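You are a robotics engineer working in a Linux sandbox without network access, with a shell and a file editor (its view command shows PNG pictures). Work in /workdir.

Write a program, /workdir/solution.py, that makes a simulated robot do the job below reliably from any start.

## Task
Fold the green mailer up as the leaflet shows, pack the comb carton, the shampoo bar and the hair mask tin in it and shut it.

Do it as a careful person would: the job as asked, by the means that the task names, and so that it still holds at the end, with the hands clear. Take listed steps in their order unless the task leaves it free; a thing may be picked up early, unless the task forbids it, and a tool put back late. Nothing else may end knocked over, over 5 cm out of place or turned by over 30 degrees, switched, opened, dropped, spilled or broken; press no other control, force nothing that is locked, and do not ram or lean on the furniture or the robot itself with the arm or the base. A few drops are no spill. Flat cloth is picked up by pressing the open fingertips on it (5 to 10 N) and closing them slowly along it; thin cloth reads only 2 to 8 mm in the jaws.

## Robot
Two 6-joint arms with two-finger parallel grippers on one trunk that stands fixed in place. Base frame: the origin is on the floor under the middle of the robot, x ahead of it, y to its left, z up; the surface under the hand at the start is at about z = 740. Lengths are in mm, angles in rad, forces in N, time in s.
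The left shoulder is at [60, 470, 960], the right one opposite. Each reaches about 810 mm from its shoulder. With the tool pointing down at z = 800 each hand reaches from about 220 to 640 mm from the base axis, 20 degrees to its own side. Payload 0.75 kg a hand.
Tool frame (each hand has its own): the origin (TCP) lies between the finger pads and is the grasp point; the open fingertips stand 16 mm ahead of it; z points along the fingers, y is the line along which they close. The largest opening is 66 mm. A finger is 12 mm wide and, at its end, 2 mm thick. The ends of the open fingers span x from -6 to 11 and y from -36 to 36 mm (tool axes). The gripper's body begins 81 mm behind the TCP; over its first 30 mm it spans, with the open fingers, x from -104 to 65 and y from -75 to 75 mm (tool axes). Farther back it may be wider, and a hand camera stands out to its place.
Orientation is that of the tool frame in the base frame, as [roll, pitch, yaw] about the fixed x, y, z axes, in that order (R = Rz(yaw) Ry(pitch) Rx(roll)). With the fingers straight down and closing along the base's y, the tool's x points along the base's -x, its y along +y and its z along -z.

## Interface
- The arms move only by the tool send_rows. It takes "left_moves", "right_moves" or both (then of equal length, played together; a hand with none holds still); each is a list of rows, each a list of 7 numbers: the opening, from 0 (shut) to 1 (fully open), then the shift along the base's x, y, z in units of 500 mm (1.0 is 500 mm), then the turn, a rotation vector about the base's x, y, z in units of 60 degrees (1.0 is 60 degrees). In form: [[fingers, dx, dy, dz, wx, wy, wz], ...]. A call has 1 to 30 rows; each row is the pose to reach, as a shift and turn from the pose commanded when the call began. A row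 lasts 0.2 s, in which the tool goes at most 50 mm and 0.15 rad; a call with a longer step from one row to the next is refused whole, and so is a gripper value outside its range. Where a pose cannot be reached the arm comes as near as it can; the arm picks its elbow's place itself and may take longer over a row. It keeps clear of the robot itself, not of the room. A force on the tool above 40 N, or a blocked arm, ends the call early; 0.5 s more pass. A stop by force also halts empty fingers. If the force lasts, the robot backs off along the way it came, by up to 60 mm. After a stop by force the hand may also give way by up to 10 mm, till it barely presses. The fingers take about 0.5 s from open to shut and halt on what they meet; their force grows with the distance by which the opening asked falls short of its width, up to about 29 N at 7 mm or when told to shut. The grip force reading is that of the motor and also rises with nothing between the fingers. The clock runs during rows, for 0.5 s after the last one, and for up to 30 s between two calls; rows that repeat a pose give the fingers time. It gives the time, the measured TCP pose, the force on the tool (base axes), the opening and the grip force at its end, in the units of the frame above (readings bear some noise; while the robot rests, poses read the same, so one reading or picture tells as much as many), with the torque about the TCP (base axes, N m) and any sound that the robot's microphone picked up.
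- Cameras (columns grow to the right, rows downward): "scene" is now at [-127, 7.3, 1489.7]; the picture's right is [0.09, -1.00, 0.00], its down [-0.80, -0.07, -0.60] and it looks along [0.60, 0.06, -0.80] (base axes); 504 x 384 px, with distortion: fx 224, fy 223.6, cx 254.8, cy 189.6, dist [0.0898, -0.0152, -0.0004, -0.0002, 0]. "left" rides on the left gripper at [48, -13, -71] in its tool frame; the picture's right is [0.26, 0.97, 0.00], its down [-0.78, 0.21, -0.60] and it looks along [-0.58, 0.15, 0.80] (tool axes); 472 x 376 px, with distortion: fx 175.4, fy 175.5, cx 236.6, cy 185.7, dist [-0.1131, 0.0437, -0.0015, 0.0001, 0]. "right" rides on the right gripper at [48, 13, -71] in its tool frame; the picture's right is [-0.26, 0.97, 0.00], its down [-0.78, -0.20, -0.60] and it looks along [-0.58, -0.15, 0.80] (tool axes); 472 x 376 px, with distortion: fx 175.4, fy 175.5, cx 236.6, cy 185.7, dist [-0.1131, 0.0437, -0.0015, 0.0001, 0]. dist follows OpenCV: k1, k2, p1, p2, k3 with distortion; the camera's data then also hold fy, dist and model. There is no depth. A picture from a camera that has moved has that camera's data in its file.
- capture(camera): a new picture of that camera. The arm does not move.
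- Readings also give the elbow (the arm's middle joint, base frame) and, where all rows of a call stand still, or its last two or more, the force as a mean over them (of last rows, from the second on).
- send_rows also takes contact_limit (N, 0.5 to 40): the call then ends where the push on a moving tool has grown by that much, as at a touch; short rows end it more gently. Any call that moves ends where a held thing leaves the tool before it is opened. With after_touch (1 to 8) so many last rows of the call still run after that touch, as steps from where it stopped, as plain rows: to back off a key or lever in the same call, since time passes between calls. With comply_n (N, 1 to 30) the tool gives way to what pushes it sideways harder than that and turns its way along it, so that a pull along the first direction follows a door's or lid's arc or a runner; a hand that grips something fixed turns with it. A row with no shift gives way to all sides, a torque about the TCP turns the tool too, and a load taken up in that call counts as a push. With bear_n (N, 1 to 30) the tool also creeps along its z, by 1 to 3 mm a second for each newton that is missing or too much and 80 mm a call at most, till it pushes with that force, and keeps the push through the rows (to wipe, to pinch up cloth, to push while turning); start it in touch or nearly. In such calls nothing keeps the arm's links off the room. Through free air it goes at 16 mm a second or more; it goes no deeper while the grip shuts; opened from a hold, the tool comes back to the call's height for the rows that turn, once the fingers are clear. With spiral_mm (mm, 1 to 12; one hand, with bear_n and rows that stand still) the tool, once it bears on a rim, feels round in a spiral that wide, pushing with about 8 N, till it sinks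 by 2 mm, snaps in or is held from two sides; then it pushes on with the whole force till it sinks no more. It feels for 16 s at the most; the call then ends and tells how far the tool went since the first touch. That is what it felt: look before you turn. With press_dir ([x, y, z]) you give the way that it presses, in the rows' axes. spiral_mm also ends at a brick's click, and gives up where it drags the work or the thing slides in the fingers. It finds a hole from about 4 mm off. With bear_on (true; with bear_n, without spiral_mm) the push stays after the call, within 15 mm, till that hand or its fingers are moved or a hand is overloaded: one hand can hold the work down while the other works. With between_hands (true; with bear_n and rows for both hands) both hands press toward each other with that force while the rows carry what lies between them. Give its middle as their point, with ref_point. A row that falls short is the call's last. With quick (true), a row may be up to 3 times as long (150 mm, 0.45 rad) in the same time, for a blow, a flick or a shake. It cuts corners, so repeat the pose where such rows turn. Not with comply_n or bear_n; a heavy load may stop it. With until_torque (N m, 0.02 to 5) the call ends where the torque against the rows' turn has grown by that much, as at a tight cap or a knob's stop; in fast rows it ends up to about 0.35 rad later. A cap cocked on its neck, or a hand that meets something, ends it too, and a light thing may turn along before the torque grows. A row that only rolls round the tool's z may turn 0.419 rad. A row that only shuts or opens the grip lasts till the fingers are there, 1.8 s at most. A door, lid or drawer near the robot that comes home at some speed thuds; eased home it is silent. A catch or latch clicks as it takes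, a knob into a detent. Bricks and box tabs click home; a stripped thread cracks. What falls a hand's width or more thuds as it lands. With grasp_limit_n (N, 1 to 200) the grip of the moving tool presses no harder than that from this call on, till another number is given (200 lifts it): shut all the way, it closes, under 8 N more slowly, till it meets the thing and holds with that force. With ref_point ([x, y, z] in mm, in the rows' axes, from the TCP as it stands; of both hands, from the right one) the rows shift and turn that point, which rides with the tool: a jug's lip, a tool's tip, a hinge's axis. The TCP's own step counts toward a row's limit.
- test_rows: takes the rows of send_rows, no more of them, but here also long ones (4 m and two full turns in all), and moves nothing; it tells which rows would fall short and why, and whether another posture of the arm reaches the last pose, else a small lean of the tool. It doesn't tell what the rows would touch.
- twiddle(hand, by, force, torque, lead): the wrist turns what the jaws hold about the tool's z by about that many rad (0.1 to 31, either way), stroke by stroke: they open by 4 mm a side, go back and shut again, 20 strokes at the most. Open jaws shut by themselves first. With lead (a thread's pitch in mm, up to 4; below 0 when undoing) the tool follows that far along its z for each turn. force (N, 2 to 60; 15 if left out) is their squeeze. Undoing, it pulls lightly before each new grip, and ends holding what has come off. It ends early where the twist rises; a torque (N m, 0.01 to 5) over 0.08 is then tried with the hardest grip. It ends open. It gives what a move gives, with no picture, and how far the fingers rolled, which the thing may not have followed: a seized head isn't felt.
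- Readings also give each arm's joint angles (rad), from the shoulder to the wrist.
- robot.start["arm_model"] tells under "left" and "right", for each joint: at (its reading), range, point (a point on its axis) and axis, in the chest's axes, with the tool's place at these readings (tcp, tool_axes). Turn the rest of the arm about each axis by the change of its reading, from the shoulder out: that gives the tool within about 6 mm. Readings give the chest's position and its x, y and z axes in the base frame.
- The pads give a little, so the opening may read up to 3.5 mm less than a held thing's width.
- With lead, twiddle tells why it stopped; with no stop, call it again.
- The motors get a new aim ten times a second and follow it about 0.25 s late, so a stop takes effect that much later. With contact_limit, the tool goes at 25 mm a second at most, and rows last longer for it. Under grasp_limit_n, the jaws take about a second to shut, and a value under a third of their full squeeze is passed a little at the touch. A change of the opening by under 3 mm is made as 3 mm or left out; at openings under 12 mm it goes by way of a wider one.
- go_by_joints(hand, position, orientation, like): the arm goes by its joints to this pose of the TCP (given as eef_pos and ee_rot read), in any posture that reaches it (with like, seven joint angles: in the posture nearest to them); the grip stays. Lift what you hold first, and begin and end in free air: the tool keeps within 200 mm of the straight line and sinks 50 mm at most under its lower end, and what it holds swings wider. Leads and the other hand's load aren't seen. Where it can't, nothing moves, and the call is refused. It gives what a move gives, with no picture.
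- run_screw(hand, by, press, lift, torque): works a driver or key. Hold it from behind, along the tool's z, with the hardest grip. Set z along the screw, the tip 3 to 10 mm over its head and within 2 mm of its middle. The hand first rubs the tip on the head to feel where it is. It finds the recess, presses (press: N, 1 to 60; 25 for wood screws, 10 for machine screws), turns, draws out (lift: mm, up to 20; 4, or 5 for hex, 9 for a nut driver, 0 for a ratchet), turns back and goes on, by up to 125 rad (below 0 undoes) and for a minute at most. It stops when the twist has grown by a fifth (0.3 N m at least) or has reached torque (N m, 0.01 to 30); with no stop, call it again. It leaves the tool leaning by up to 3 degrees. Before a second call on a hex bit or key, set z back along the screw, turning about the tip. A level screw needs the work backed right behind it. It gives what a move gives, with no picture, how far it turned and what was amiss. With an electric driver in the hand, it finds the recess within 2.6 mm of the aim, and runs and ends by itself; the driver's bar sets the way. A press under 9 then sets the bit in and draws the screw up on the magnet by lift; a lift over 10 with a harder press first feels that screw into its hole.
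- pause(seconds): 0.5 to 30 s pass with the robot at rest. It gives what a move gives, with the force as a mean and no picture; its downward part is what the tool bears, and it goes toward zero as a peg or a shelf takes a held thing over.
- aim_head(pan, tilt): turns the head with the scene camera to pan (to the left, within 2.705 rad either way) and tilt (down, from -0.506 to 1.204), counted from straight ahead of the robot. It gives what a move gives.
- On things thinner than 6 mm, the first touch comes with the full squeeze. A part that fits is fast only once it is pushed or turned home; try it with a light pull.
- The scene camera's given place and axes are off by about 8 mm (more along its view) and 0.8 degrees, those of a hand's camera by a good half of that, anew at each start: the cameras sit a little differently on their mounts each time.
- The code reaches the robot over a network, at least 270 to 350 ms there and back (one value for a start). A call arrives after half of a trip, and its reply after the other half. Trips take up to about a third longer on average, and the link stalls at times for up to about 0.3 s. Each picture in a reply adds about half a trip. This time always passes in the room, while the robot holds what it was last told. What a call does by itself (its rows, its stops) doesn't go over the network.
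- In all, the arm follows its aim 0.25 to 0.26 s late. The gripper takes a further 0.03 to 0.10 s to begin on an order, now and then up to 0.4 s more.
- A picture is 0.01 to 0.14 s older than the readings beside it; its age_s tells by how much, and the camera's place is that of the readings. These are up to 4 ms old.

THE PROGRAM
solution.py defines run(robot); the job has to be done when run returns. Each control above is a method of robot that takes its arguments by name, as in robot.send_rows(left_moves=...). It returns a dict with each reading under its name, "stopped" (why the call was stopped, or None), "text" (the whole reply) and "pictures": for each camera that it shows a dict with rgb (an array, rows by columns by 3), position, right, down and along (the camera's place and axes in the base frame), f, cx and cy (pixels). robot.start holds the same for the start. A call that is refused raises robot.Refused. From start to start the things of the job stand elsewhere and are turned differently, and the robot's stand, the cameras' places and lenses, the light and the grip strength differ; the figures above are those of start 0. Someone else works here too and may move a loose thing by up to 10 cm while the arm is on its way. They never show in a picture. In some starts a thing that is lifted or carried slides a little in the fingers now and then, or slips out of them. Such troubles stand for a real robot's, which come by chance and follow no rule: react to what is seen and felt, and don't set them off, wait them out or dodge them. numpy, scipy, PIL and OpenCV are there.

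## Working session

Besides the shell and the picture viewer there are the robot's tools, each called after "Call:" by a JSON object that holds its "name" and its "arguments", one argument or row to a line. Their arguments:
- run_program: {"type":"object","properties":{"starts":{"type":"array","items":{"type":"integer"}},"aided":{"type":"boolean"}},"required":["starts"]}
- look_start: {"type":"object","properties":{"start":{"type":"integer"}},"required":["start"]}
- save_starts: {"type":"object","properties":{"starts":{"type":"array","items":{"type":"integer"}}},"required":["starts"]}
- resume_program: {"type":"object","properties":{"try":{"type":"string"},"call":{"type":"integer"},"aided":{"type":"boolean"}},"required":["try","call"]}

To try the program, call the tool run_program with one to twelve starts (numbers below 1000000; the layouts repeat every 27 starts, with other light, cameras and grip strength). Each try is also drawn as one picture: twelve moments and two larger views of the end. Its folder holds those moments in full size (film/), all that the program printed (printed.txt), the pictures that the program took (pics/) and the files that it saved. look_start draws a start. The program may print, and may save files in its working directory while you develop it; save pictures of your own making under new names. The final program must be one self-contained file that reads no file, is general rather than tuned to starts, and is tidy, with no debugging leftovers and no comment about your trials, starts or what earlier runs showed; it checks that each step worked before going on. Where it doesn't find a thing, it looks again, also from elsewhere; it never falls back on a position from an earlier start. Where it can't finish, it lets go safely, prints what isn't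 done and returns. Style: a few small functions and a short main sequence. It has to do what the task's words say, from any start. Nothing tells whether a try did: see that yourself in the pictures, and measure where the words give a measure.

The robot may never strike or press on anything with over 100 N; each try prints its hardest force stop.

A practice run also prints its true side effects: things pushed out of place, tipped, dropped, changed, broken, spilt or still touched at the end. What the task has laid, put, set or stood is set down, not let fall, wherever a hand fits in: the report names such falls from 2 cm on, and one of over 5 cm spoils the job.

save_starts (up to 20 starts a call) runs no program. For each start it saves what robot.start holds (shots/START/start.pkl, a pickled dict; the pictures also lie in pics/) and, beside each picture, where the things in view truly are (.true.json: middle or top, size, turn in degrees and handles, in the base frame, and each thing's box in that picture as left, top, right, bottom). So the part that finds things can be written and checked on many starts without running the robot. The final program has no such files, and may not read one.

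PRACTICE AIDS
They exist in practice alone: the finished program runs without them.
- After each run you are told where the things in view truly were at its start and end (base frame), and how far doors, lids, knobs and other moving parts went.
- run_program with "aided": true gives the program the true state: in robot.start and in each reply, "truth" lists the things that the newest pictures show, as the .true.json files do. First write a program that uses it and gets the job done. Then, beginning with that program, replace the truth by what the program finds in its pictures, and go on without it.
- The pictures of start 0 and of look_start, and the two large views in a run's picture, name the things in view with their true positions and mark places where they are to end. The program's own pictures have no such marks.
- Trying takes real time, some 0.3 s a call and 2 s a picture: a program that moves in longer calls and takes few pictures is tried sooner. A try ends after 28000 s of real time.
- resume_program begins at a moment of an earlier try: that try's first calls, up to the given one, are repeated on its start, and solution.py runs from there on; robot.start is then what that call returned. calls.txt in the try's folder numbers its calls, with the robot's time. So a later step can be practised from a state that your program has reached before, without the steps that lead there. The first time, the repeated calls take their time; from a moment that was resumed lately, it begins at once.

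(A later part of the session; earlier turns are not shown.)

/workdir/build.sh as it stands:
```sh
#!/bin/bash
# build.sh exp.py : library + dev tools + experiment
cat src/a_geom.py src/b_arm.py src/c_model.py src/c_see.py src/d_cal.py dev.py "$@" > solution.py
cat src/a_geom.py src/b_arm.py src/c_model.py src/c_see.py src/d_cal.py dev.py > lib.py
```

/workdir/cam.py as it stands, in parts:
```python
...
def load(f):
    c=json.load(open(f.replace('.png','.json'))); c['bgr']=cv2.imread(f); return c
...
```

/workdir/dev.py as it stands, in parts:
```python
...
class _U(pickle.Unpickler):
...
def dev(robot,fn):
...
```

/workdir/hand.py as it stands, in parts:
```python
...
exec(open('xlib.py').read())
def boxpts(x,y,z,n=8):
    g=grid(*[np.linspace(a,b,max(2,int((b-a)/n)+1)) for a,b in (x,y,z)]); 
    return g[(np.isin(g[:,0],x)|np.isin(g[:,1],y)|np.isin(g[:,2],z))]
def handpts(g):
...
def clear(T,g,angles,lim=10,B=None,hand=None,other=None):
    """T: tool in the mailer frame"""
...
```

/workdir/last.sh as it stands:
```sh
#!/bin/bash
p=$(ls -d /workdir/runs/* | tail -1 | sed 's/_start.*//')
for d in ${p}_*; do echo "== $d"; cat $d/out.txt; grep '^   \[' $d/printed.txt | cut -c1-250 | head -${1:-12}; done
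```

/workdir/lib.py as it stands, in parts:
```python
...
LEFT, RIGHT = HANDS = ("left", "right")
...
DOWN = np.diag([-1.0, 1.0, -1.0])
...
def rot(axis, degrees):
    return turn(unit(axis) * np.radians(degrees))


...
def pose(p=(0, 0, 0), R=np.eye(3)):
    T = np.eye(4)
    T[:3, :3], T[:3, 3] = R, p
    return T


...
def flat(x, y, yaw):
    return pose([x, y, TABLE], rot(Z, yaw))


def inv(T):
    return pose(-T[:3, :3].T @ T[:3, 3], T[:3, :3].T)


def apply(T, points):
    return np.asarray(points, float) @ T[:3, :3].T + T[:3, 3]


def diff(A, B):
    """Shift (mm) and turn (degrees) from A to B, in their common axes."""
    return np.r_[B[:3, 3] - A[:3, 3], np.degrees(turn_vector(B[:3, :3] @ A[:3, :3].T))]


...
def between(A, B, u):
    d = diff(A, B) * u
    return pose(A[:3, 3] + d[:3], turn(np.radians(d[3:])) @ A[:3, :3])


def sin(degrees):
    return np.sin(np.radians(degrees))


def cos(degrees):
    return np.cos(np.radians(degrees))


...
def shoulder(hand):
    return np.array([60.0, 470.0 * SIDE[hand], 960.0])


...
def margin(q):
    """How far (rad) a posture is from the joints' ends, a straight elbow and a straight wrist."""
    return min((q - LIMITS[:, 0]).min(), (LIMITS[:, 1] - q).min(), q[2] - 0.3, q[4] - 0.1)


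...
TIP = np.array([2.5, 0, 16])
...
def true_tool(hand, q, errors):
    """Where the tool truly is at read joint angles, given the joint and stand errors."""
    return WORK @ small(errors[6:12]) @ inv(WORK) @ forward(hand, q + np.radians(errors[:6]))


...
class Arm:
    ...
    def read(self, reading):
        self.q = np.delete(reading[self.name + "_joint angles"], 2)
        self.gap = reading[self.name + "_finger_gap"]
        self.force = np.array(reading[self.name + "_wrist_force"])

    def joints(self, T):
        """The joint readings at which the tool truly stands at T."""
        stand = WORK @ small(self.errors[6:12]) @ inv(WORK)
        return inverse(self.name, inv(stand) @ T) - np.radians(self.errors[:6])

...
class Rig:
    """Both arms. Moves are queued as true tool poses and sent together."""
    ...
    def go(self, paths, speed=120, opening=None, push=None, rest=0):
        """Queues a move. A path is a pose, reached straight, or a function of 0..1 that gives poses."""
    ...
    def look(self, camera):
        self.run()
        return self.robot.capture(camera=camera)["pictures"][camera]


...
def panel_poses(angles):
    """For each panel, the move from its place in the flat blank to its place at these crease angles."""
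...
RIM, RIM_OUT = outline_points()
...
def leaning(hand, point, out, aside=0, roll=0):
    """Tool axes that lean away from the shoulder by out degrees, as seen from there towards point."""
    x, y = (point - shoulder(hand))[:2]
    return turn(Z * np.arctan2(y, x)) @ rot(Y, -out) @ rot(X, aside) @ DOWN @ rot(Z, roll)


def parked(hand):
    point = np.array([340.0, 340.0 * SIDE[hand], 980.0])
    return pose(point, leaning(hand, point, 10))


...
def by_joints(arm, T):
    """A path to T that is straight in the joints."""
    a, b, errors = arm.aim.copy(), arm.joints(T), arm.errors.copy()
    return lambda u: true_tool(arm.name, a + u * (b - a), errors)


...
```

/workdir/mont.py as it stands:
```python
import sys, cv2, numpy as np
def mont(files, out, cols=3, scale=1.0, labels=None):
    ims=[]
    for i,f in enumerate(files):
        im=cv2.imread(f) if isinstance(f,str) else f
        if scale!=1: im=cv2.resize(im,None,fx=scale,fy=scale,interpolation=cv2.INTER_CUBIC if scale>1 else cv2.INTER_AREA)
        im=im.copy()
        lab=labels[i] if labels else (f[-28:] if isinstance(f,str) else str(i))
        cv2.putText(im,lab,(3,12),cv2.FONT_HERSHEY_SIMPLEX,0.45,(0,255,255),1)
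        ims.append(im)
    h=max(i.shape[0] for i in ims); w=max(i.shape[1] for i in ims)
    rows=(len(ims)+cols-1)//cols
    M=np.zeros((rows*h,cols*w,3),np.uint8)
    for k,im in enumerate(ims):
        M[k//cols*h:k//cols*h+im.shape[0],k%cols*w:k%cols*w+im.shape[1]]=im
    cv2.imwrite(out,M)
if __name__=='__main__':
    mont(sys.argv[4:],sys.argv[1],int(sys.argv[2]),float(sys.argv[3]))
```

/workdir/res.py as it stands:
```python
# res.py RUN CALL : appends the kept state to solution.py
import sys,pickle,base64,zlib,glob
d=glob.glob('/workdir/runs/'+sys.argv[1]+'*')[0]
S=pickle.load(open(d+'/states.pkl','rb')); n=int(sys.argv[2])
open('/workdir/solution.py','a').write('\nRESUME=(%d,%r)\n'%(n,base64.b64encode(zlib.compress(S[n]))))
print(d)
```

```bash
cd /workdir && cp xlib.py xlib0.py && cat > xlib.py <<'EOF'

def axes(lean, toward, roll=0):
    return rot(Z, toward) @ rot(Y, -lean) @ DOWN @ rot(Z, roll)
def at(B, p, R, tip=TIP):
    return B @ pose(np.array(p, float) - R @ np.array(tip, float), R)
def lowtip(R, g):
    return TIP + [0, -np.sign(R[2, 1]) * (g / 2 + 1), 0]
def truebox(rig, sv, cams=('scene',)):
    if DRY: return sv.dry
    for c in cams: rig.look(c)
    m = rig.robot.truth['green mailer']
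    return sv.gauge @ flat(m['centre'][0], m['centre'][1], m['yaw'])
def gauge(rig, sv):
    if DRY: sv.dry=sv.blank; return
    rig.look('scene'); m = rig.robot.truth['green mailer']; sv.gauge = sv.blank @ inv(flat(m['centre'][0], m['centre'][1], m['yaw']))
def tipat(rig, h, B, tp=TIP): return apply(inv(B) @ rig[h].tool, tp)
def on(angles, name, p): return apply(panel_poses(angles)[name], p)
def park(rig, h): rig.go({h: by_joints(rig[h], parked(h))}, speed=200)
def rise(rig, hands, up=50):
    rig.go({}, push={h: [0, 0, 0] for h in hands}); rig.go({h: pose([0, 0, up]) @ rig[h].goal for h in hands})
DRY=False
BODY = np.array([[x, y, z] for x in (-30, 30) for y in (-66, 66) for z in (-70, -111)] + [[x,y,z] for x in (-104,) for y in (-22,22) for z in (-88,-140)] + [[65,y,z] for y in (-28,28) for z in (-68,-111)] + [[0,0,16]])
def ease(arm, T):
    body = apply(T, BODY)
    return min(margin(arm.joints(T)), (body[body[:, 2] < 860, 0].min(initial=999) - 192) / 100)
def reaching(hand, point, roll=0):
    out = np.clip(0.22 * (np.linalg.norm((point - shoulder(hand))[:2]) - 540), 0, 42)
    R = leaning(hand, point, out, 0, roll)
    return pose(point - R @ TIP, R)
def yaw_of(B): return np.degrees(np.arctan2(B[1, 0], B[0, 0]))
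def drawn_back(B, limit):
    return pose([min(0, limit - apply(B, RIM)[:, 0].max()), 0, 0]) @ B
SPOTS = np.array([[s * x, y, 0] for s in (1, -1) for x, y in ((116, -92), (116, 92), (128, 0), (205, 0), (112, 195), (50, 95), (50, -95))])
def drag(rig, B, G, limit, spots=SPOTS, f=8, high=50):
    way = lambda u: drawn_back(between(B, G, u), limit)
    legs = [way(u) for u in np.linspace(0, 1, 5)]
    score = {h: [min(min(ease(rig[h], reaching(h, apply(L, p))) for L in legs), 0.25) for p in spots] for h in HANDS}
    pairs = [(min(score[LEFT][i], score[RIGHT][j]) + min(min((L[:3, :3] @ (p - q))[1] for L in legs), 220) / 1000, i, j)
             for i, p in enumerate(spots) for j, q in enumerate(spots) if min((L[:3, :3] @ (p - q))[1] for L in legs) > 150]
    s, i, j = max(pairs); P = {LEFT: spots[i], RIGHT: spots[j]}; say('spots', P, round(s, 2))
    T = lambda h, L, z: reaching(h, apply(L, P[h] + z * Z))
    rig.go({h: by_joints(rig[h], T(h, B, high)) for h in HANDS}, opening={h: 0 for h in HANDS}, speed=200)
    rig.go({h: T(h, B, 5) for h in HANDS}); rig.go({}, push={h: [0, 0, -f] for h in HANDS}, rest=2); rig.run()
    z = {h: tipat(rig, h, B)[2] for h in HANDS}
    rig.go({h: (lambda u, h=h: T(h, way(u), z[h])) for h in HANDS}, speed=60, rest=1); tell(rig, 'drag', B=way(1))
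    rise(rig, HANDS, high)
    return way(1)
def bring(rig, sv, B, G, limit, **k):
    for _ in range(4):
        d = diff(B, drawn_back(G, limit))
        if np.hypot(*d[:2]) < 12 and abs(d[5]) < 4: break
        n = max(1, np.ceil(abs(d[5]) / 50))
        sv.dry = drag(rig, B, between(B, G, 1 / n), limit, **k); B = truebox(rig, sv); say('box', B[:2, 3], round(yaw_of(B), 1))
    return B
def hold(rig, h, B, x, y, R=None, f=15, high=50):
    T = lambda z: reaching(h, apply(B, [x, y, z])) if R is None else at(B, [x, y, z], R)
    rig.go({h: by_joints(rig[h], T(high))}, opening={h: 0}, speed=200)
    rig.go({h: T(7)}); rig.go({}, push={h: [0, 0, -f]}, rest=2)
def square_on(B, toward, lean):
    """closing line in the leaning plane, mount away from the robot"""
    return min((axes(lean, toward, r) for r in (90, -90)), key=lambda R: (B[:3, :3] @ R)[0, 0])
def fold_up(rig, h, B, crease, toward, length, lean, to, radius, g=40, dwell=20, t=None, high=40, back=70, lean2=None):
    t = t or (lambda *a: None)
    R = square_on(B, toward, lean); tp = lowtip(R, g); w = np.array([cos(toward), sin(toward), 0]); c = np.r_[crease, 0.]
    P = lambda r, a, z=0, more=0: at(B, c + r * (-w * cos(a) + Z * sin(a)) + z * Z, rot(np.cross(w, Z), more) @ R, tp)
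    more = (lean2 or lean) - lean
    rig.go({h: by_joints(rig[h], P(length + 10, 0, high))}, speed=200, opening={h: g})
    rig.go({h: P(length + 10, 0)}, speed=60); rig.go({}, push={h: [0, 0, -3]}, rest=1); rig.run()
    z0 = tipat(rig, h, B, tp)[2]; t('down', tp)
    rig.go({h: P(length - 7, 0, z0)}, speed=20, push={h: [0, 0, -2]}, rest=1); t('edge', tp)
    rig.go({h: P(length - 7, 0, z0 + 5)}, speed=8, push={h: [0, 0, 0]}); t('up5', tp)
    r = lambda a: np.interp(a, [0, 35, 75], [length - 7, length - 7, radius])
    Q = lambda a: P(r(a), a, z0 + 1.5 * min(a / 90, 1), more * a / to)
    a0 = np.degrees(5 / length)
    for a1 in (35, 75, to):
        if a1 > to: continue
        rig.go({h: lambda u: Q(a0 + (a1 - a0) * u)}, speed=40, rest=dwell if a1 == to else 0); t(str(a1), tp); a0 = a1
    if back: rig.go({h: lambda u: Q(to + (back - to) * u)}, speed=80)
EOF
cat > dry.py <<'EOF'
# dry.py exp.py [RUN CALL]: plays an experiment on an ideal robot and reports the least clearances
import sys,pickle,glob,io
src=''.join(open(f).read() for f in sorted(glob.glob('src/*.py'))+['dev.py','xlib.py',sys.argv[1]]); exec(src)
h=open('hand.py').read(); exec(h[h.index('def boxpts'):])
from scipy.spatial import cKDTree
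DRY=True
run_,call=(sys.argv[2:4] or ('011',32))
k=_U(io.BytesIO(pickle.load(open(glob.glob(f'runs/{run_}*')[0]+'/states.pkl','rb'))[int(call)])).load()
LOW={}; ROWS=[0]; ANG={}; 
def dry_run(self,**o):
    q,self.queue=self.queue,[]; ROWS[0]+=len(q)
    for row in q:
        P={}
        for h in HANDS:
            T=true_tool(h,row[h][0],self[h].errors); H=handpts(row[h][1]); p=P[h]=apply(T,np.vstack(list(H.values()))); m=(p[:,2]>780)&(p[:,2]<850)
            for n,v in ((h[0]+'.margin',margin(row[h][0])*100),(h[0]+'.plat',p[m,0].min(initial=999)),(h[0]+'.far',-p[:,0].max()),(h[0]+'.low',apply(T,np.vstack([H[k] for k in('rail','mount','cam')]))[:,2].min()-740)): LOW[n]=min(LOW.get(n,1e9),v)
        LOW['hh']=min(LOW.get('hh',1e9),cKDTree(P[LEFT]).query(P[RIGHT][::3])[0].min())
    for h in HANDS: self[h].q=self[h].aim.copy()
Rig.run=dry_run; Rig.look=lambda s,c:s.run()
def tell(rig,label='',cams=(),B=None):
    rig.run(); bad={k:int(v) for k,v in LOW.items() if v<{'margin':15,'plat':205,'far':-600,'low':25,'hh':30}[k.split('.')[-1]]}
    if bad: print('%5.0fs'%(ROWS[0]*.2),label,bad)
    LOW.clear()
def keep(rig,**k): tell(rig,'keep')
say=lambda *a: print(*a) if not str(a[0]).startswith('  ') else None
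main(**k); tell(k['rig'],'end'); print('rows time',ROWS[0]*.2)
EOF
cat > e11.py <<'EOF'
def teller(rig,h,B,cams):
    def t(l,tp=TIP,c=cams):
        tell(rig,l,c,B=B); say('   tip',tipat(rig,h,B,tp))
    return t
def main(rig,sv):
    B=sv.blank; gauge(rig,sv); limit=600
    B=bring(rig,sv,B,flat(300,-150,-100),limit)
    B=bring(rig,sv,B,flat(360,-130,-145),limit)
    park(rig,LEFT); hold(rig,RIGHT,B,35,38); B=truebox(rig,sv); tell(rig,'held',B=B)
    keep(rig,sv=sv)
    fold_up(rig,LEFT,B,(-60,-59),90,71,20,160,55,t=teller(rig,LEFT,B,('left',)))
    rise(rig,[LEFT],80); tell(rig,'up',['left','right','scene'],B=B)
    keep(rig,sv=sv)
def run(robot): dev(robot,main)
EOF
python3 dry.py e11.py
```

```text
spots {'left': array([-205,    0,    0]), 'right': array([50, 95,  0])} 0.47
box [ 286.7 -150. ] -100.0
spots {'left': array([-128,    0,    0]), 'right': array([112, 195,   0])} 0.34
   11s drag {'l.margin': 13}
box [ 360. -130.] -145.0
   16s held {'l.margin': 13}
   24s 75 {'hh': 25}Traceback (most recent call last):
  File "/workdir/dry.py", line 26, in <module>
    main(**k); tell(k['rig'],'end'); print('rows time',ROWS[0]*.2)
    ~~~~^^^^^
  File "<string>", line 698, in main
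  File "<string>", line 686, in fold_up
  File "<string>", line 249, in go
Failed: the left hand cannot reach [ 415. -100.  783.]
```

```bash
cd /workdir && sed -i 's/hold(rig,RIGHT,B,35,38)/hold(rig,RIGHT,B,35,38,axes(30,210,0))/; s/(-60,-59),90,71,20,160,55,/(-70,-59),90,71,20,160,55,lean2=35,/' e11.py && python3 dry.py e11.py && ./build.sh xlib.py e11.py && python3 res.py 011 32
```

```text
spots {'left': array([-205,    0,    0]), 'right': array([50, 95,  0])} 0.47
box [ 286.7 -150. ] -100.0
spots {'left': array([-128,    0,    0]), 'right': array([112, 195,   0])} 0.34
   11s drag {'l.margin': 13}
box [ 360. -130.] -145.0
   17s held {'l.margin': 13, 'r.margin': 9}
   21s down {'r.margin': 9}
   22s edge {'r.margin': 9}
   23s up5 {'r.margin': 9}
   24s 35 {'r.margin': 9}
   25s 75 {'r.margin': 9}
   31s 160 {'r.margin': 9}
   34s up {'r.margin': 9}
rows time 33.6
/workdir/runs/011_start9
```

Call:
{"name": "resume_program", "arguments": {
  "try": "runs/011_start9",
  "call": 32,
  "aided": true
}}

```text
start 9: the program ran to its end; ended at 154 s after 39 calls; force stops 0; side effects: order box is still touched; picture: runs/023_start9/film.png
truly, at the start (base frame, mm): green mailer middle [345.0, -78.0, 741.0], turned -98.0 degrees; comb carton middle [568.0, 249.0, 748.0], turned 157.0 degrees; green mailer inside top [349.0, -79.0, 743.0], turned -98.0 degrees; shampoo bar middle [431.0, 246.0, 750.0], turned 174.0 degrees; hair mask tin middle [485.0, 117.0, 749.0], turned -18.0 degrees; green mailer left inner wall middle [374.0, 126.0, 741.0], turned to 0.0 degrees (shut 90.0, open 0.0); green mailer front wall middle [252.0, -65.0, 741.0], turned to 0.0 degrees (shut 90.0, open 0.0); green mailer back wall middle [439.0, -91.0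, 741.0], turned to -0.0 degrees (shut 90.0, open 0.0); green mailer right outer wall middle [327.0, -206.0, 741.0], turned to -0.0 degrees (shut 90.0, open 0.0); green mailer left wall top middle [368.0, 88.0, 741.0], turned to 0.0 degrees (shut 90.0, open 0.0); green mailer right front ear middle [237.0, -180.0, 741.0], turned to -0.0 degrees (shut 90.0, open 0.0); green mailer right back ear middle [421.0, -206.0, 741.0], turned to 0.0 degrees (shut 90.0, open 0.0); green mailer right wall top middle [322.0, -244.0, 741.0], turned to 0.0 degrees (shut 90.0, open 0.0); green mailer left outer wall middle [363.0, 50.0, 741.0], turned to -0.0 degrees (shut 90.0, open 0.0); green mailer left front ear middle [269.0, 50.0, 741.0], turned to -0.0 degrees (shut 90.0, open 0.0); green mailer left back ear middle [453.0, 24.0, 741.0], turned to 0.0 degrees (shut 90.0, open 0.0)
truly, at the end (base frame, mm): green mailer middle [367.0, -134.0, 741.0], turned -143.0 degrees; comb carton middle [568.0, 249.0, 748.0], turned 157.0 degrees; green mailer inside top [369.0, -137.0, 743.0], turned -143.0 degrees; shampoo bar middle [431.0, 246.0, 750.0], turned 174.0 degrees; hair mask tin middle [485.0, 117.0, 749.0], turned -18.0 degrees; green mailer back wall middle [424.0, -209.0, 742.0], turned to 0.0 degrees (shut 90.0, open 0.0); green mailer right back ear middle [330.0, -278.0, 742.0], turned to 0.0 degrees (shut 90.0, open 0.0); green mailer right outer wall middle [264.0, -212.0, 741.0], turned to 0.0 degrees (shut 90.0, open 0.0); green mailer right wall top middle [233.0, -235.0, 741.0], turned to -0.0 degrees (shut 90.0, open 0.0); green mailer front wall middle [310.0, -59.0, 742.0], turned to 0.7 degrees (shut 90.0, open 0.0); green mailer lid middle [480.0, -283.0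, 742.0], turned to -0.0 degrees (shut 90.0, open 0.0); green mailer right front ear middle [218.0, -130.0, 742.0], turned to 0.0 degrees (shut 90.0, open 0.0); green mailer right lid wing middle [394.0, -349.0, 742.0], turned to 0.0 degrees (shut 90.0, open 0.0); green mailer left front ear middle [403.0, 11.0, 742.0], turned to 0.0 degrees (shut 90.0, open 0.0); green mailer right inner wall middle [202.0, -259.0, 741.0], turned to 0.0 degrees (shut 90.0, open 0.0); green mailer left back ear middle [516.0, -138.0, 742.0], turned to 0.0 degrees (shut 90.0, open 0.0)
truly, parts that move: green mailer left inner wall turns from 90 (shut) to 0 (open) degrees: 0 at the start, 0 to 0.1 on the way, 0.1 at the end; green mailer front wall turns from 90 (shut) to 0 (open) degrees: 0 at the start, 0 to 0.7 on the way, 0.7 at the end; green mailer back wall turns from 90 (shut) to 0 (open) degrees: -0 at the start, -0 to -0 on the way, 0 at the end; green mailer right outer wall turns from 90 (shut) to 0 (open) degrees: -0 at the start, -0 to -0 on the way, 0 at the end; green mailer left wall top turns from 90 (shut) to 0 (open) degrees: 0 at the start, -0.1 to 0.3 on the way, 0.3 at the end; green mailer right front ear turns from 90 (shut) to 0 (open) degrees: -0 at the start, -0 to -0 on the way, 0 at the end; green mailer right back ear turns from 90 (shut) to 0 (open) degrees: 0 at the start, 0 to 0 on the way, 0 at the end; green mailer right wall top turns from 90 (shut) to 0 (open) degrees: 0 at the start, 0 to 0 on the way, -0 at the end
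```

```bash
cd /workdir && ./last.sh
```

```text
== /workdir/runs/023_start9
spots {'left': array([-205,    0,    0]), 'right': array([50, 95,  0])} 0.47
[35 86s] drag box[309, -137, 741] -100 t0 |  | l [-212    1    3] e[-7  1  0] F[-8 20 13] g0 | r [50 93  2] e[ 0 -2  0] F[ 8 12 -2] g0
box [ 303.6 -138.1] -100.2
spots {'left': array([-205,    0,    0]), 'right': array([50, 95,  0])} 0.47
[39 92s] drag box[299, -144, 741] -101 t0 |  | l [-211    2    4] e[-6  2  1] F[-7 19 16] g0 | r [50 93  2] e[ 0 -2  0] F[10 11 -2] g0
box [ 292.6 -144. ] -100.2
spots {'left': array([-128,    0,    0]), 'right': array([112, 195,   0])} 0.34
[43 101s] drag box[371, -159, 741] -129 t0 |  | l [-120   -1    5] e[ 8 -1  1] F[-12  10  16] g0 | r [115 196  -1] e[ 2  2 -2] F[12  2 -6] g0
box [ 366.5 -159.3] -130.2
spots {'left': array([-116,  -92,    0]), 'right': array([50, 95,  0])} 0.47
[47 110s] drag box[368, -141, 741] -138 t0 |  | l [-104  -95    3] e[12 -3 -1] F[-18  16  15] g0 | r [ 52 102   2] e[2 7 0] F[ -7 -12  12] g0
box [ 363.6 -140.3] -139.2
spots {'left': array([-50, -95,   0]), 'right': array([112, 195,   0])} 0.47
[51 116s] drag box[364, -133, 742] -141 t0 |  | l [-44 -99   4] e[ 6 -4  0] F[  6 -19   0] g0 | r [112 198   2] e[0 3 0] F[12  2 -2] g0
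box [ 357.7 -133.3] -141.2
[55 126s] held box[364, -132, 741] -141 t0 |  | r [38 39  6] e[ 2  1 -1] F[-2 -2 15] g0
KEPT at call 55
[57 131s] down box[364, -132, 741] -141 t0 |  | l [ -71 -123    8] e[ 0 -3  1] F[-4  8 13] g40 | r [39 39  5] e[ 3  1 -2] F[-3 -1  8] g0
   tip [ -70.4 -142.7    1.1]
[59 134s] edge box[365, -133, 741] -142 t0 |  | l [ -70 -109    7] e[ 0 -5 -1] F[-16  24  14] g41 | r [39 40  5] e[ 3  1 -2] F[-2 -1  6] g0
   tip [ -69.9 -128.5    0.7]
[61 136s] up5 box[366, -134, 742] -142 t0 |  | l [ -71 -107    9] e[-1 -3 -5] F[-2  3 -7] g41 | r [39 41  5] e[ 3  2 -2] F[-2 -2 11] g0
   tip [ -71.6 -126.6    1.7]
[63 138s] 35 box[367, -134, 741] -143 t0 |  | l [-71 -94  44] e[-1 -2 -2] F[-1  3 -8] g40 | r [39 41  5] e[ 3  2 -2] F[-2 -1  9] g0
   tip [ -70.8 -113.6   36.3]
[65 141s] 75 box[367, -134, 741] -143 t0 |  | l [-70 -57  63] e[ 0 -2 -2] F[-11  18   2] g40 | r [39 41  5] e[ 3  2 -2] F[-2 -2 10] g0
   tip [-70.5 -75.8  53.2]
[67 149s] 160 box[367, -134, 741] -143 t0 |  | l [-71   9  32] e[-1  0 -1] F[-9 15  4] g40 | r [39 41  5] e[ 3  2 -2] F[-1 -2  9] g0
   tip [-70.5  -7.8  20.3]
[71 152s] up box[367, -134, 741] -143 t0 |  | l [-70 -60 142] e[ 0 -1 -3] F[-1  3 -8] g40 | r [39 41  5] e[ 3  2 -2] F[-2 -2  9] g0
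KEPT at call 71
```

```bash
cd /workdir && python3 - <<'EOF'
s=open('xlib.py').read()
s=s.replace("def hold(rig, h, B, x, y, R=None, f=15, high=50):","def hold(rig, h, B, x, y, R=None, f=18, high=50):")
s=s.replace("rig.go({h: T(7)}); rig.go({}, push={h: [0, 0, -f]}, rest=2)","rig.go({h: T(4)}); rig.go({}, push={h: [0, 0, -f]}, rest=2)")
s=s.replace("""P(length - 7, 0, z0)}""","""P(length - 5, 0, z0)}""").replace("""P(length - 7, 0, z0 + 5)}, speed=8""","""P(length - 7, 0, z0 + 8)}, speed=10""").replace("a0 = np.degrees(5 / length)","a0 = np.degrees(8 / length)")
open('xlib.py','w').write(s)
EOF
cat > e12.py <<'EOF'
def teller(rig,h,B,cams):
    def t(l,tp=TIP,c=cams):
        tell(rig,l,c,B=B); say('   tip',tipat(rig,h,B,tp))
    return t
def main(rig,sv):
    if DRY: sv.dry=flat(360,-130,-143)
    B=truebox(rig,sv); rise(rig,[RIGHT]); 
    hold(rig,RIGHT,B,-10,44,axes(25,-110,0)); B=truebox(rig,sv); tell(rig,'held',B=B)
    fold_up(rig,LEFT,B,(-28,-59),90,71,20,160,55,lean2=35,g=30,t=teller(rig,LEFT,B,('left',)))
    rise(rig,[LEFT],80); tell(rig,'up',['left','right','scene'],B=B)
    keep(rig,sv=sv)
def run(robot): dev(robot,main)
EOF
python3 dry.py e12.py 023 55 && ./build.sh xlib.py e12.py && python3 res.py 023 55
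```

```text
    3s held {'r.margin': 13}
   17s 160 {'hh': 2}
   20s up {'hh': 2}
rows time 19.6
/workdir/runs/023_start9
```

Call:
{"name": "resume_program", "arguments": {
  "try": "runs/023_start9",
  "call": 55,
  "aided": true
}}

```text
start 9: the program ran to its end; ended at 149 s after 14 calls; force stops 1, the hardest at 40 N; side effects: none; picture: runs/024_start9/film.png
truly, at the start (base frame, mm): green mailer middle [345.0, -78.0, 741.0], turned -98.0 degrees; comb carton middle [568.0, 249.0, 748.0], turned 157.0 degrees; green mailer inside top [349.0, -79.0, 743.0], turned -98.0 degrees; shampoo bar middle [431.0, 246.0, 750.0], turned 174.0 degrees; hair mask tin middle [485.0, 117.0, 749.0], turned -18.0 degrees; green mailer left inner wall middle [374.0, 126.0, 741.0], turned to 0.0 degrees (shut 90.0, open 0.0); green mailer front wall middle [252.0, -65.0, 741.0], turned to 0.0 degrees (shut 90.0, open 0.0); green mailer back wall middle [439.0, -91.0, 741.0], turned to -0.0 degrees (shut 90.0, open 0.0); green mailer right outer wall middle [327.0, -206.0, 741.0], turned to -0.0 degrees (shut 90.0, open 0.0); green mailer left wall top middle [368.0, 88.0, 741.0], turned to 0.0 degrees (shut 90.0, open 0.0); green mailer right front ear middle [237.0, -180.0, 741.0], turned to -0.0 degrees (shut 90.0, open 0.0); green mailer right back ear middle [421.0, -206.0, 741.0], turned to 0.0 degrees (shut 90.0, open 0.0); green mailer right wall top middle [322.0, -244.0, 741.0], turned to 0.0 degrees (shut 90.0, open 0.0); green mailer left outer wall middle [363.0, 50.0, 741.0], turned to -0.0 degrees (shut 90.0, open 0.0); green mailer left front ear middle [269.0, 50.0, 741.0], turned to -0.0 degrees (shut 90.0, open 0.0);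 green mailer left back ear middle [453.0, 24.0, 741.0], turned to 0.0 degrees (shut 90.0, open 0.0)
truly, at the end (base frame, mm): green mailer middle [373.0, -139.0, 741.0], turned -142.0 degrees; comb carton middle [568.0, 249.0, 748.0], turned 157.0 degrees; green mailer inside top [375.0, -142.0, 743.0], turned -142.0 degrees; shampoo bar middle [431.0, 246.0, 750.0], turned 174.0 degrees; hair mask tin middle [485.0, 117.0, 749.0], turned -18.0 degrees; green mailer back wall middle [431.0, -214.0, 742.0], turned to 0.0 degrees (shut 90.0, open 0.0); green mailer front wall middle [315.0, -65.0, 742.0], turned to 0.1 degrees (shut 90.0, open 0.0); green mailer left back ear middle [522.0, -141.0, 742.0], turned to 0.0 degrees (shut 90.0, open 0.0); green mailer left outer wall middle [474.0, -60.0, 742.0], turned to 0.2 degrees (shut 90.0, open 0.0); green mailer left front ear middle [407.0, 6.0, 742.0], turned to 0.0 degrees (shut 90.0, open 0.0); green mailer right back ear middle [338.0, -284.0, 742.0], turned to 0.0 degrees (shut 90.0, open 0.0); green mailer lid middle [488.0, -287.0, 742.0], turned to -0.0 degrees (shut 90.0, open 0.0); green mailer right outer wall middle [271.0, -219.0, 742.0], turned to 0.2 degrees (shut 90.0, open 0.0); green mailer left wall top middle [505.0, -36.0, 742.0], turned to 0.3 degrees (shut 90.0, open 0.0); green mailer right front ear middle [224.0, -137.0, 742.0], turned to 0.0 degrees (shut 90.0, open 0.0); green mailer left lid wing middle [573.0, -220.0, 742.0], turned to 0.0 degrees (shut 90.0, open 0.0)
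truly, parts that move: green mailer left inner wall turns from 90 (shut) to 0 (open) degrees: 0 at the start, 0 to 0.1 on the way, 0.1 at the end; green mailer front wall turns from 90 (shut) to 0 (open) degrees: 0 at the start, 0 to 11.5 on the way, 0.1 at the end; green mailer back wall turns from 90 (shut) to 0 (open) degrees: -0 at the start, -0 to 2.1 on the way, 0 at the end; green mailer right outer wall turns from 90 (shut) to 0 (open) degrees: -0 at the start, -0 to 0.4 on the way, 0.2 at the end; green mailer left wall top turns from 90 (shut) to 0 (open) degrees: 0 at the start, -0.1 to 0.3 on the way, 0.3 at the end; green mailer right front ear turns from 90 (shut) to 0 (open) degrees: -0 at the start, -0 to -0 on the way, 0 at the end; green mailer right back ear turns from 90 (shut) to 0 (open) degrees: 0 at the start, 0 to 0 on the way, 0 at the end; green mailer right wall top turns from 90 (shut) to 0 (open) degrees: 0 at the start, 0 to 0 on the way, -0 at the end
```

```bash
cd /workdir && ./last.sh
```

```text
== /workdir/runs/024_start9
[58 131s] held box[364, -132, 741] -141 t0 |  | r [-6 44  4] e[4 0 0] F[-2 -4 27] g0
[60 136s] down box[364, -132, 741] -141 t0 |  | l [ -29 -130    6] e[-1 -4  0] F[-7 18 15] g30 | r [-7 45  4] e[3 1 0] F[ 3 -1 18] g0
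   tip [ -29.4 -144.6    0.3]
[62 139s] edge box[364, -132, 741] -141 t0 |  | l [ -27 -115    6] e[ 1 -5  0] F[-14  25  13] g31 | r [-7 44  4] e[3 0 0] F[ 2  0 18] g0
   tip [ -27.3 -130.4    0.8]
[64 141s] up5 box[364, -132, 742] -141 t0 | F1 | l [ -28 -115    7] e[ 0 -6 -7] F[-5  8 -8] g31 | r [-6 45  4] e[4 1 0] F[ 2 -1 17] g0
   tip [ -27.8 -129.8    1.6]
[66 144s] 35 box[366, -134, 744] -142 t2 | F11 B2 | l [ -28 -110   27] e[  0 -12 -16] F[ -8  12 -10] g32 | r [-7 48  5] e[3 4 1] F[ 3 -3 19] g0
   tip [ -28.6 -124.5   21.8]
[68 146s] 75 box[370, -137, 741] -141 t0 |  | l [-29 -61  60] e[-1 -2 -2] F[-10  18   3] g30 | r [-8 52  4] e[2 8 0] F[ 3 -4 16] g0
   tip [-29.1 -75.7  52.4]
ean2=35,g=30,t=teller(rig,LEFT,B,('left',)))
    ~~~~~~~^^^^^^^^^^^^^^^^^^^^^^^^^^^^^^^^^^^^^^^^^^^^^^^^^^^^^^^^^^^^^^^^^^^^^^^^^^^^^^^^^^^
  File "solution.py", line 686, in fold_up
    rig.go({h: lambda u: Q(a0 + (a1 - a0) * u)}, speed=40, rest=dwell if a1 == to else 0); t(str(a1), tp); a0 = a1
                                                                                           ~^^^^^^^^^^^^^
  File "solution.py", line 690, in t
    tell(rig,l,c,B=B); say('   tip',tipat(rig,h,B,tp))
    ~~~~^^^^^^^^^^^^^
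  File "solution.py", line 581, in tell
    rig.run(); r=rig.robot; n0=r.n
    ~~~~~~~^^
  File "solution.py", line 286, in run
    raise Failed(self.reply["stopped"] or "short")
<run_path>.Failed: stopped in row 8 (left hand): the force on the tool passed its limit at 40 N (the readings are from after the stop) (hand on the other arm); the commanded pose is now the measured one

   [69] ['stops so far: 1, the hardest at 40 N', 'stopped in row 8 (left hand): the force on the tool passed its limit at 40 N (the readings are from after the stop) (hand on the other arm); the commanded pose is now the measured one']
```

```bash
cd /workdir && ls runs/024_start9/pics/*.png runs/024_start9/film | tr '\n' ' '; python3 mont.py v/a.png 2 1.6 $(ls runs/024_start9/pics/*left.png | sed -n '2p;4p') $(ls runs/024_start9/pics/*scene.png | tail -1) $(ls runs/023_start9/pics/*right.png | tail -1)
```

```text
runs/024_start9/pics/075_scene.png runs/024_start9/pics/076_scene.png runs/024_start9/pics/078_scene.png runs/024_start9/pics/080_left.png runs/024_start9/pics/083_left.png runs/024_start9/pics/085_left.png runs/024_start9/pics/087_left.png runs/024_start9/pics/089_left.png  runs/024_start9/film: 00_79s.png 01_86s.png 02_92s.png 03_103s.png 04_110s.png 05_117s.png 06_126s.png 07_126s.png 08_126s.png 09_139s.png 10_147s.png 11_149s.png 
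```

View /workdir/v/a.png

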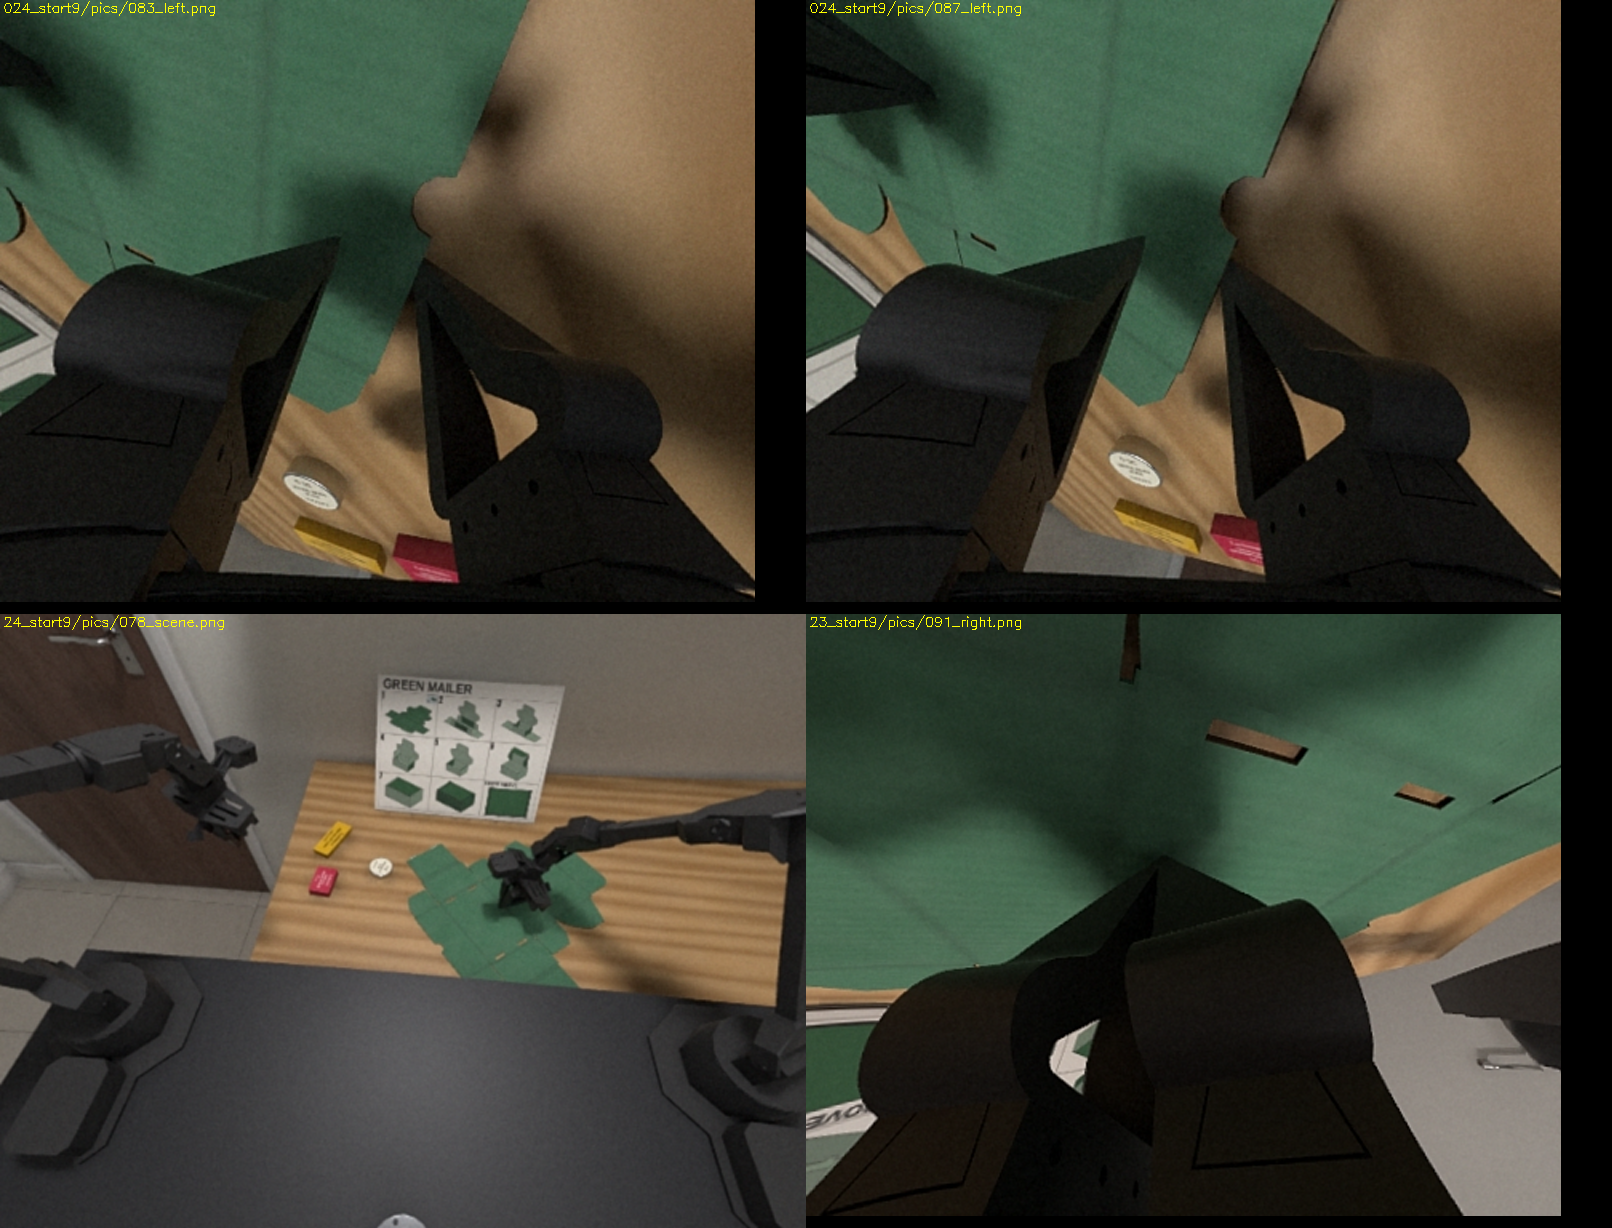

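```bash
cd /workdir && python3 - <<'EOF'
s=open('xlib.py').read()
i=s.index('def fold_up')
s=s[:i]+'''def fold_up(rig, h, B, crease, toward, length, lean, to, radius, g=40, dwell=20, t=None, high=40, back=70, lean2=None, f=6, stops=()):
    t = t or (lambda *a: None)
    R = square_on(B, toward, lean); tp = lowtip(R, g); w = np.array([cos(toward), sin(toward), 0]); c = np.r_[crease, 0.]
    out = lambda a: -w * cos(a) + Z * sin(a)
    P = lambda r, a, z=0, more=0: at(B, c + r * out(a) + z * Z, rot(np.cross(w, Z), more) @ R, tp)
    more = (lean2 or lean) - lean
    rig.go({h: by_joints(rig[h], P(length + 10, 0, high))}, speed=200, opening={h: g})
    rig.go({h: P(length + 10, 0)}, speed=60); rig.go({}, push={h: [0, 0, -2]}, rest=1); rig.run()
    z0 = tipat(rig, h, B, tp)[2]; t('down', tp)
    rig.go({h: P(length - 1, 0, z0)}, speed=20, push={h: [0, 0, -2]})
    rig.go({}, push={h: B[:3, :3] @ (f * w - 2 * Z)}, rest=1); 0 in stops and t('edge', tp)
    r = lambda a: np.interp(a, [0, 45, 80], [length - 1, length - 1, radius])
    Q = lambda a: P(r(a), a, z0 + 1.5 * min(a / 90, 1), more * a / to)
    a0 = 0
    for a1 in [a for a in (5, 10, 20, 30, 45, 60, 80, 120) if a < to] + [to]:
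        rig.go({h: lambda u: Q(a0 + (a1 - a0) * u)}, speed=np.interp(a1, [5, 30], [15, 50]), rest=dwell if a1 == to else 0,
               push={h: B[:3, :3] @ (-out(a1) * np.interp(a1, [45, 80], [f, 0]))})
        if a1 in stops or a1 == to: t(str(a1), tp)
        a0 = a1
    if back: rig.go({h: lambda u: Q(to + (back - to) * u)}, speed=80)
'''
open('xlib.py','w').write(s)
s=open('e12.py').read()
s=s.replace("-10,44,axes(25,-110,0)","0,38,square_on(B,-100,38)").replace("g=30,","g=26,stops=(0,10,30,60,120),")
open('e12.py','w').write(s)
EOF
python3 dry.py e12.py 023 55 && ./build.sh xlib.py e12.py && python3 res.py 023 55
```

```text
    4s held {'r.margin': 13}
rows time 20.0
/workdir/runs/023_start9
```

Call:
{"name": "resume_program", "arguments": {
  "try": "runs/023_start9",
  "call": 55,
  "aided": true
}}

```text
start 9: the program ran to its end; ended at 161 s after 21 calls; force stops 0; side effects: order box is still touched; picture: runs/025_start9/film.png
truly, at the start (base frame, mm): green mailer middle [345.0, -78.0, 741.0], turned -98.0 degrees; comb carton middle [568.0, 249.0, 748.0], turned 157.0 degrees; green mailer inside top [349.0, -79.0, 743.0], turned -98.0 degrees; shampoo bar middle [431.0, 246.0, 750.0], turned 174.0 degrees; hair mask tin middle [485.0, 117.0, 749.0], turned -18.0 degrees; green mailer left inner wall middle [374.0, 126.0, 741.0], turned to 0.0 degrees (shut 90.0, open 0.0); green mailer front wall middle [252.0, -65.0, 741.0], turned to 0.0 degrees (shut 90.0, open 0.0); green mailer back wall middle [439.0, -91.0, 741.0], turned to -0.0 degrees (shut 90.0, open 0.0); green mailer right outer wall middle [327.0, -206.0, 741.0], turned to -0.0 degrees (shut 90.0, open 0.0); green mailer left wall top middle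 [368.0, 88.0, 741.0], turned to 0.0 degrees (shut 90.0, open 0.0); green mailer right front ear middle [237.0, -180.0, 741.0], turned to -0.0 degrees (shut 90.0, open 0.0); green mailer right back ear middle [421.0, -206.0, 741.0], turned to 0.0 degrees (shut 90.0, open 0.0); green mailer right wall top middle [322.0, -244.0, 741.0], turned to 0.0 degrees (shut 90.0, open 0.0); green mailer left outer wall middle [363.0, 50.0, 741.0], turned to -0.0 degrees (shut 90.0, open 0.0); green mailer left front ear middle [269.0, 50.0, 741.0], turned to -0.0 degrees (shut 90.0, open 0.0); green mailer left back ear middle [453.0, 24.0, 741.0], turned to 0.0 degrees (shut 90.0, open 0.0)
truly, at the end (base frame, mm): green mailer middle [365.0, -133.0, 741.0], turned -142.0 degrees; comb carton middle [568.0, 249.0, 748.0], turned 157.0 degrees; green mailer inside top [368.0, -136.0, 743.0], turned -142.0 degrees; shampoo bar middle [431.0, 246.0, 750.0], turned 174.0 degrees; hair mask tin middle [485.0, 117.0, 749.0], turned -18.0 degrees; green mailer back wall middle [424.0, -207.0, 742.0], turned to 0.0 degrees (shut 90.0, open 0.0); green mailer right back ear middle [332.0, -278.0, 742.0], turned to 0.0 degrees (shut 90.0, open 0.0); green mailer left back ear middle [514.0, -134.0, 742.0], turned to 0.0 degrees (shut 90.0, open 0.0); green mailer right outer wall middle [264.0, -213.0, 742.0], turned to 0.0 degrees (shut 90.0, open 0.0); green mailer lid middle [481.0, -280.0, 742.0], turned to -0.0 degrees (shut 90.0, open 0.0); green mailer left outer wall middle [466.0, -53.0, 741.0], turned to -0.0 degrees (shut 90.0, open 0.0); green mailer front wall middle [307.0, -59.0, 742.0], turned to 0.3 degrees (shut 90.0, open 0.0); green mailer right wall top middle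 [233.0, -237.0, 742.0], turned to -0.0 degrees (shut 90.0, open 0.0); green mailer right lid wing middle [396.0, -347.0, 742.0], turned to 0.0 degrees (shut 90.0, open 0.0); green mailer left wall top middle [497.0, -29.0, 742.0], turned to 0.3 degrees (shut 90.0, open 0.0); green mailer left lid wing middle [567.0, -213.0, 742.0], turned to 0.0 degrees (shut 90.0, open 0.0)
truly, parts that move: green mailer left inner wall turns from 90 (shut) to 0 (open) degrees: 0 at the start, 0 to 0 on the way, 0 at the end; green mailer front wall turns from 90 (shut) to 0 (open) degrees: 0 at the start, 0 to 6 on the way, 0.3 at the end; green mailer back wall turns from 90 (shut) to 0 (open) degrees: -0 at the start, -0 to -0 on the way, 0 at the end; green mailer right outer wall turns from 90 (shut) to 0 (open) degrees: -0 at the start, -0 to -0 on the way, 0 at the end; green mailer left wall top turns from 90 (shut) to 0 (open) degrees: 0 at the start, 0 to 0.3 on the way, 0.3 at the end; green mailer right front ear turns from 90 (shut) to 0 (open) degrees: -0 at the start, -0 to -0 on the way, 0 at the end; green mailer right back ear turns from 90 (shut) to 0 (open) degrees: 0 at the start, 0 to 0 on the way, 0 at the end; green mailer right wall top turns from 90 (shut) to 0 (open) degrees: 0 at the start, 0 to 0 on the way, -0 at the end
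```

```bash
cd /workdir && ./last.sh
```

```text
== /workdir/runs/025_start9
[58 132s] held box[364, -132, 741] -141 t0 |  | r [ 2 39  3] e[ 2  1 -1] F[ 0 -2 23] g0
[60 137s] down box[364, -132, 741] -141 t0 |  | l [ -29 -130    6] e[-1 -3  1] F[-5 12 15] g27 | r [ 2 40  3] e[ 2  2 -1] F[ 2 -2 14] g0
   tip [ -29.1 -143.1    1.5]
[62 139s] edge box[365, -133, 741] -142 t0 |  | l [ -28 -115    9] e[0 0 2] F[-9 16 -4] g27 | r [ 2 40  3] e[ 2  2 -1] F[ 3 -2 13] g0
   tip [ -28.2 -128.6    4. ]
[64 142s] 10 box[365, -133, 742] -142 t0 | F6 | l [ -29 -116   14] e[-1 -1 -5] F[  7 -17  -9] g26 | r [ 3 40  3] e[ 3  2 -1] F[ 2 -2 14] g0
   tip [ -28.6 -128.8    9.3]
[66 144s] 30 box[365, -133, 741] -142 t0 |  | l [ -28 -106   41] e[ 0  1 -2] F[-2  3 -8] g26 | r [ 3 40  3] e[ 3  2 -1] F[ 1 -1 14] g0
   tip [ -27.8 -118.9   35.1]
[68 146s] 60 box[365, -133, 741] -142 t0 |  | l [-29 -81  57] e[-1 -3 -6] F[-10  18   2] g26 | r [ 3 40  3] e[ 3  2 -1] F[ 1 -2 14] g0
   tip [-29.1 -94.2  51.6]
[70 149s] 120 box[365, -133, 741] -142 t0 |  | l [-28 -21  56] e[ 0 -2 -2] F[-10  19   4] g26 | r [ 3 40  3] e[ 3  2 -1] F[ 2 -1 14] g0
   tip [-28.5 -33.1  48.4]
[72 155s] 160 box[365, -133, 741] -142 t0 |  | l [-29   4  28] e[-1  0 -2] F[-7 14  4] g26 | r [ 3 40  3] e[ 3  2 -1] F[ 1 -2 14] g0
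   tip [-28.6  -7.   19.6]
[76 159s] up box[365, -133, 741] -142 t0 |  | l [-28 -68 143] e[ 0 -1 -2] F[-2  2 -9] g26 | r [ 2 40  3] e[ 2  2 -1] F[ 0 -1 13] g0
KEPT at call 76
```

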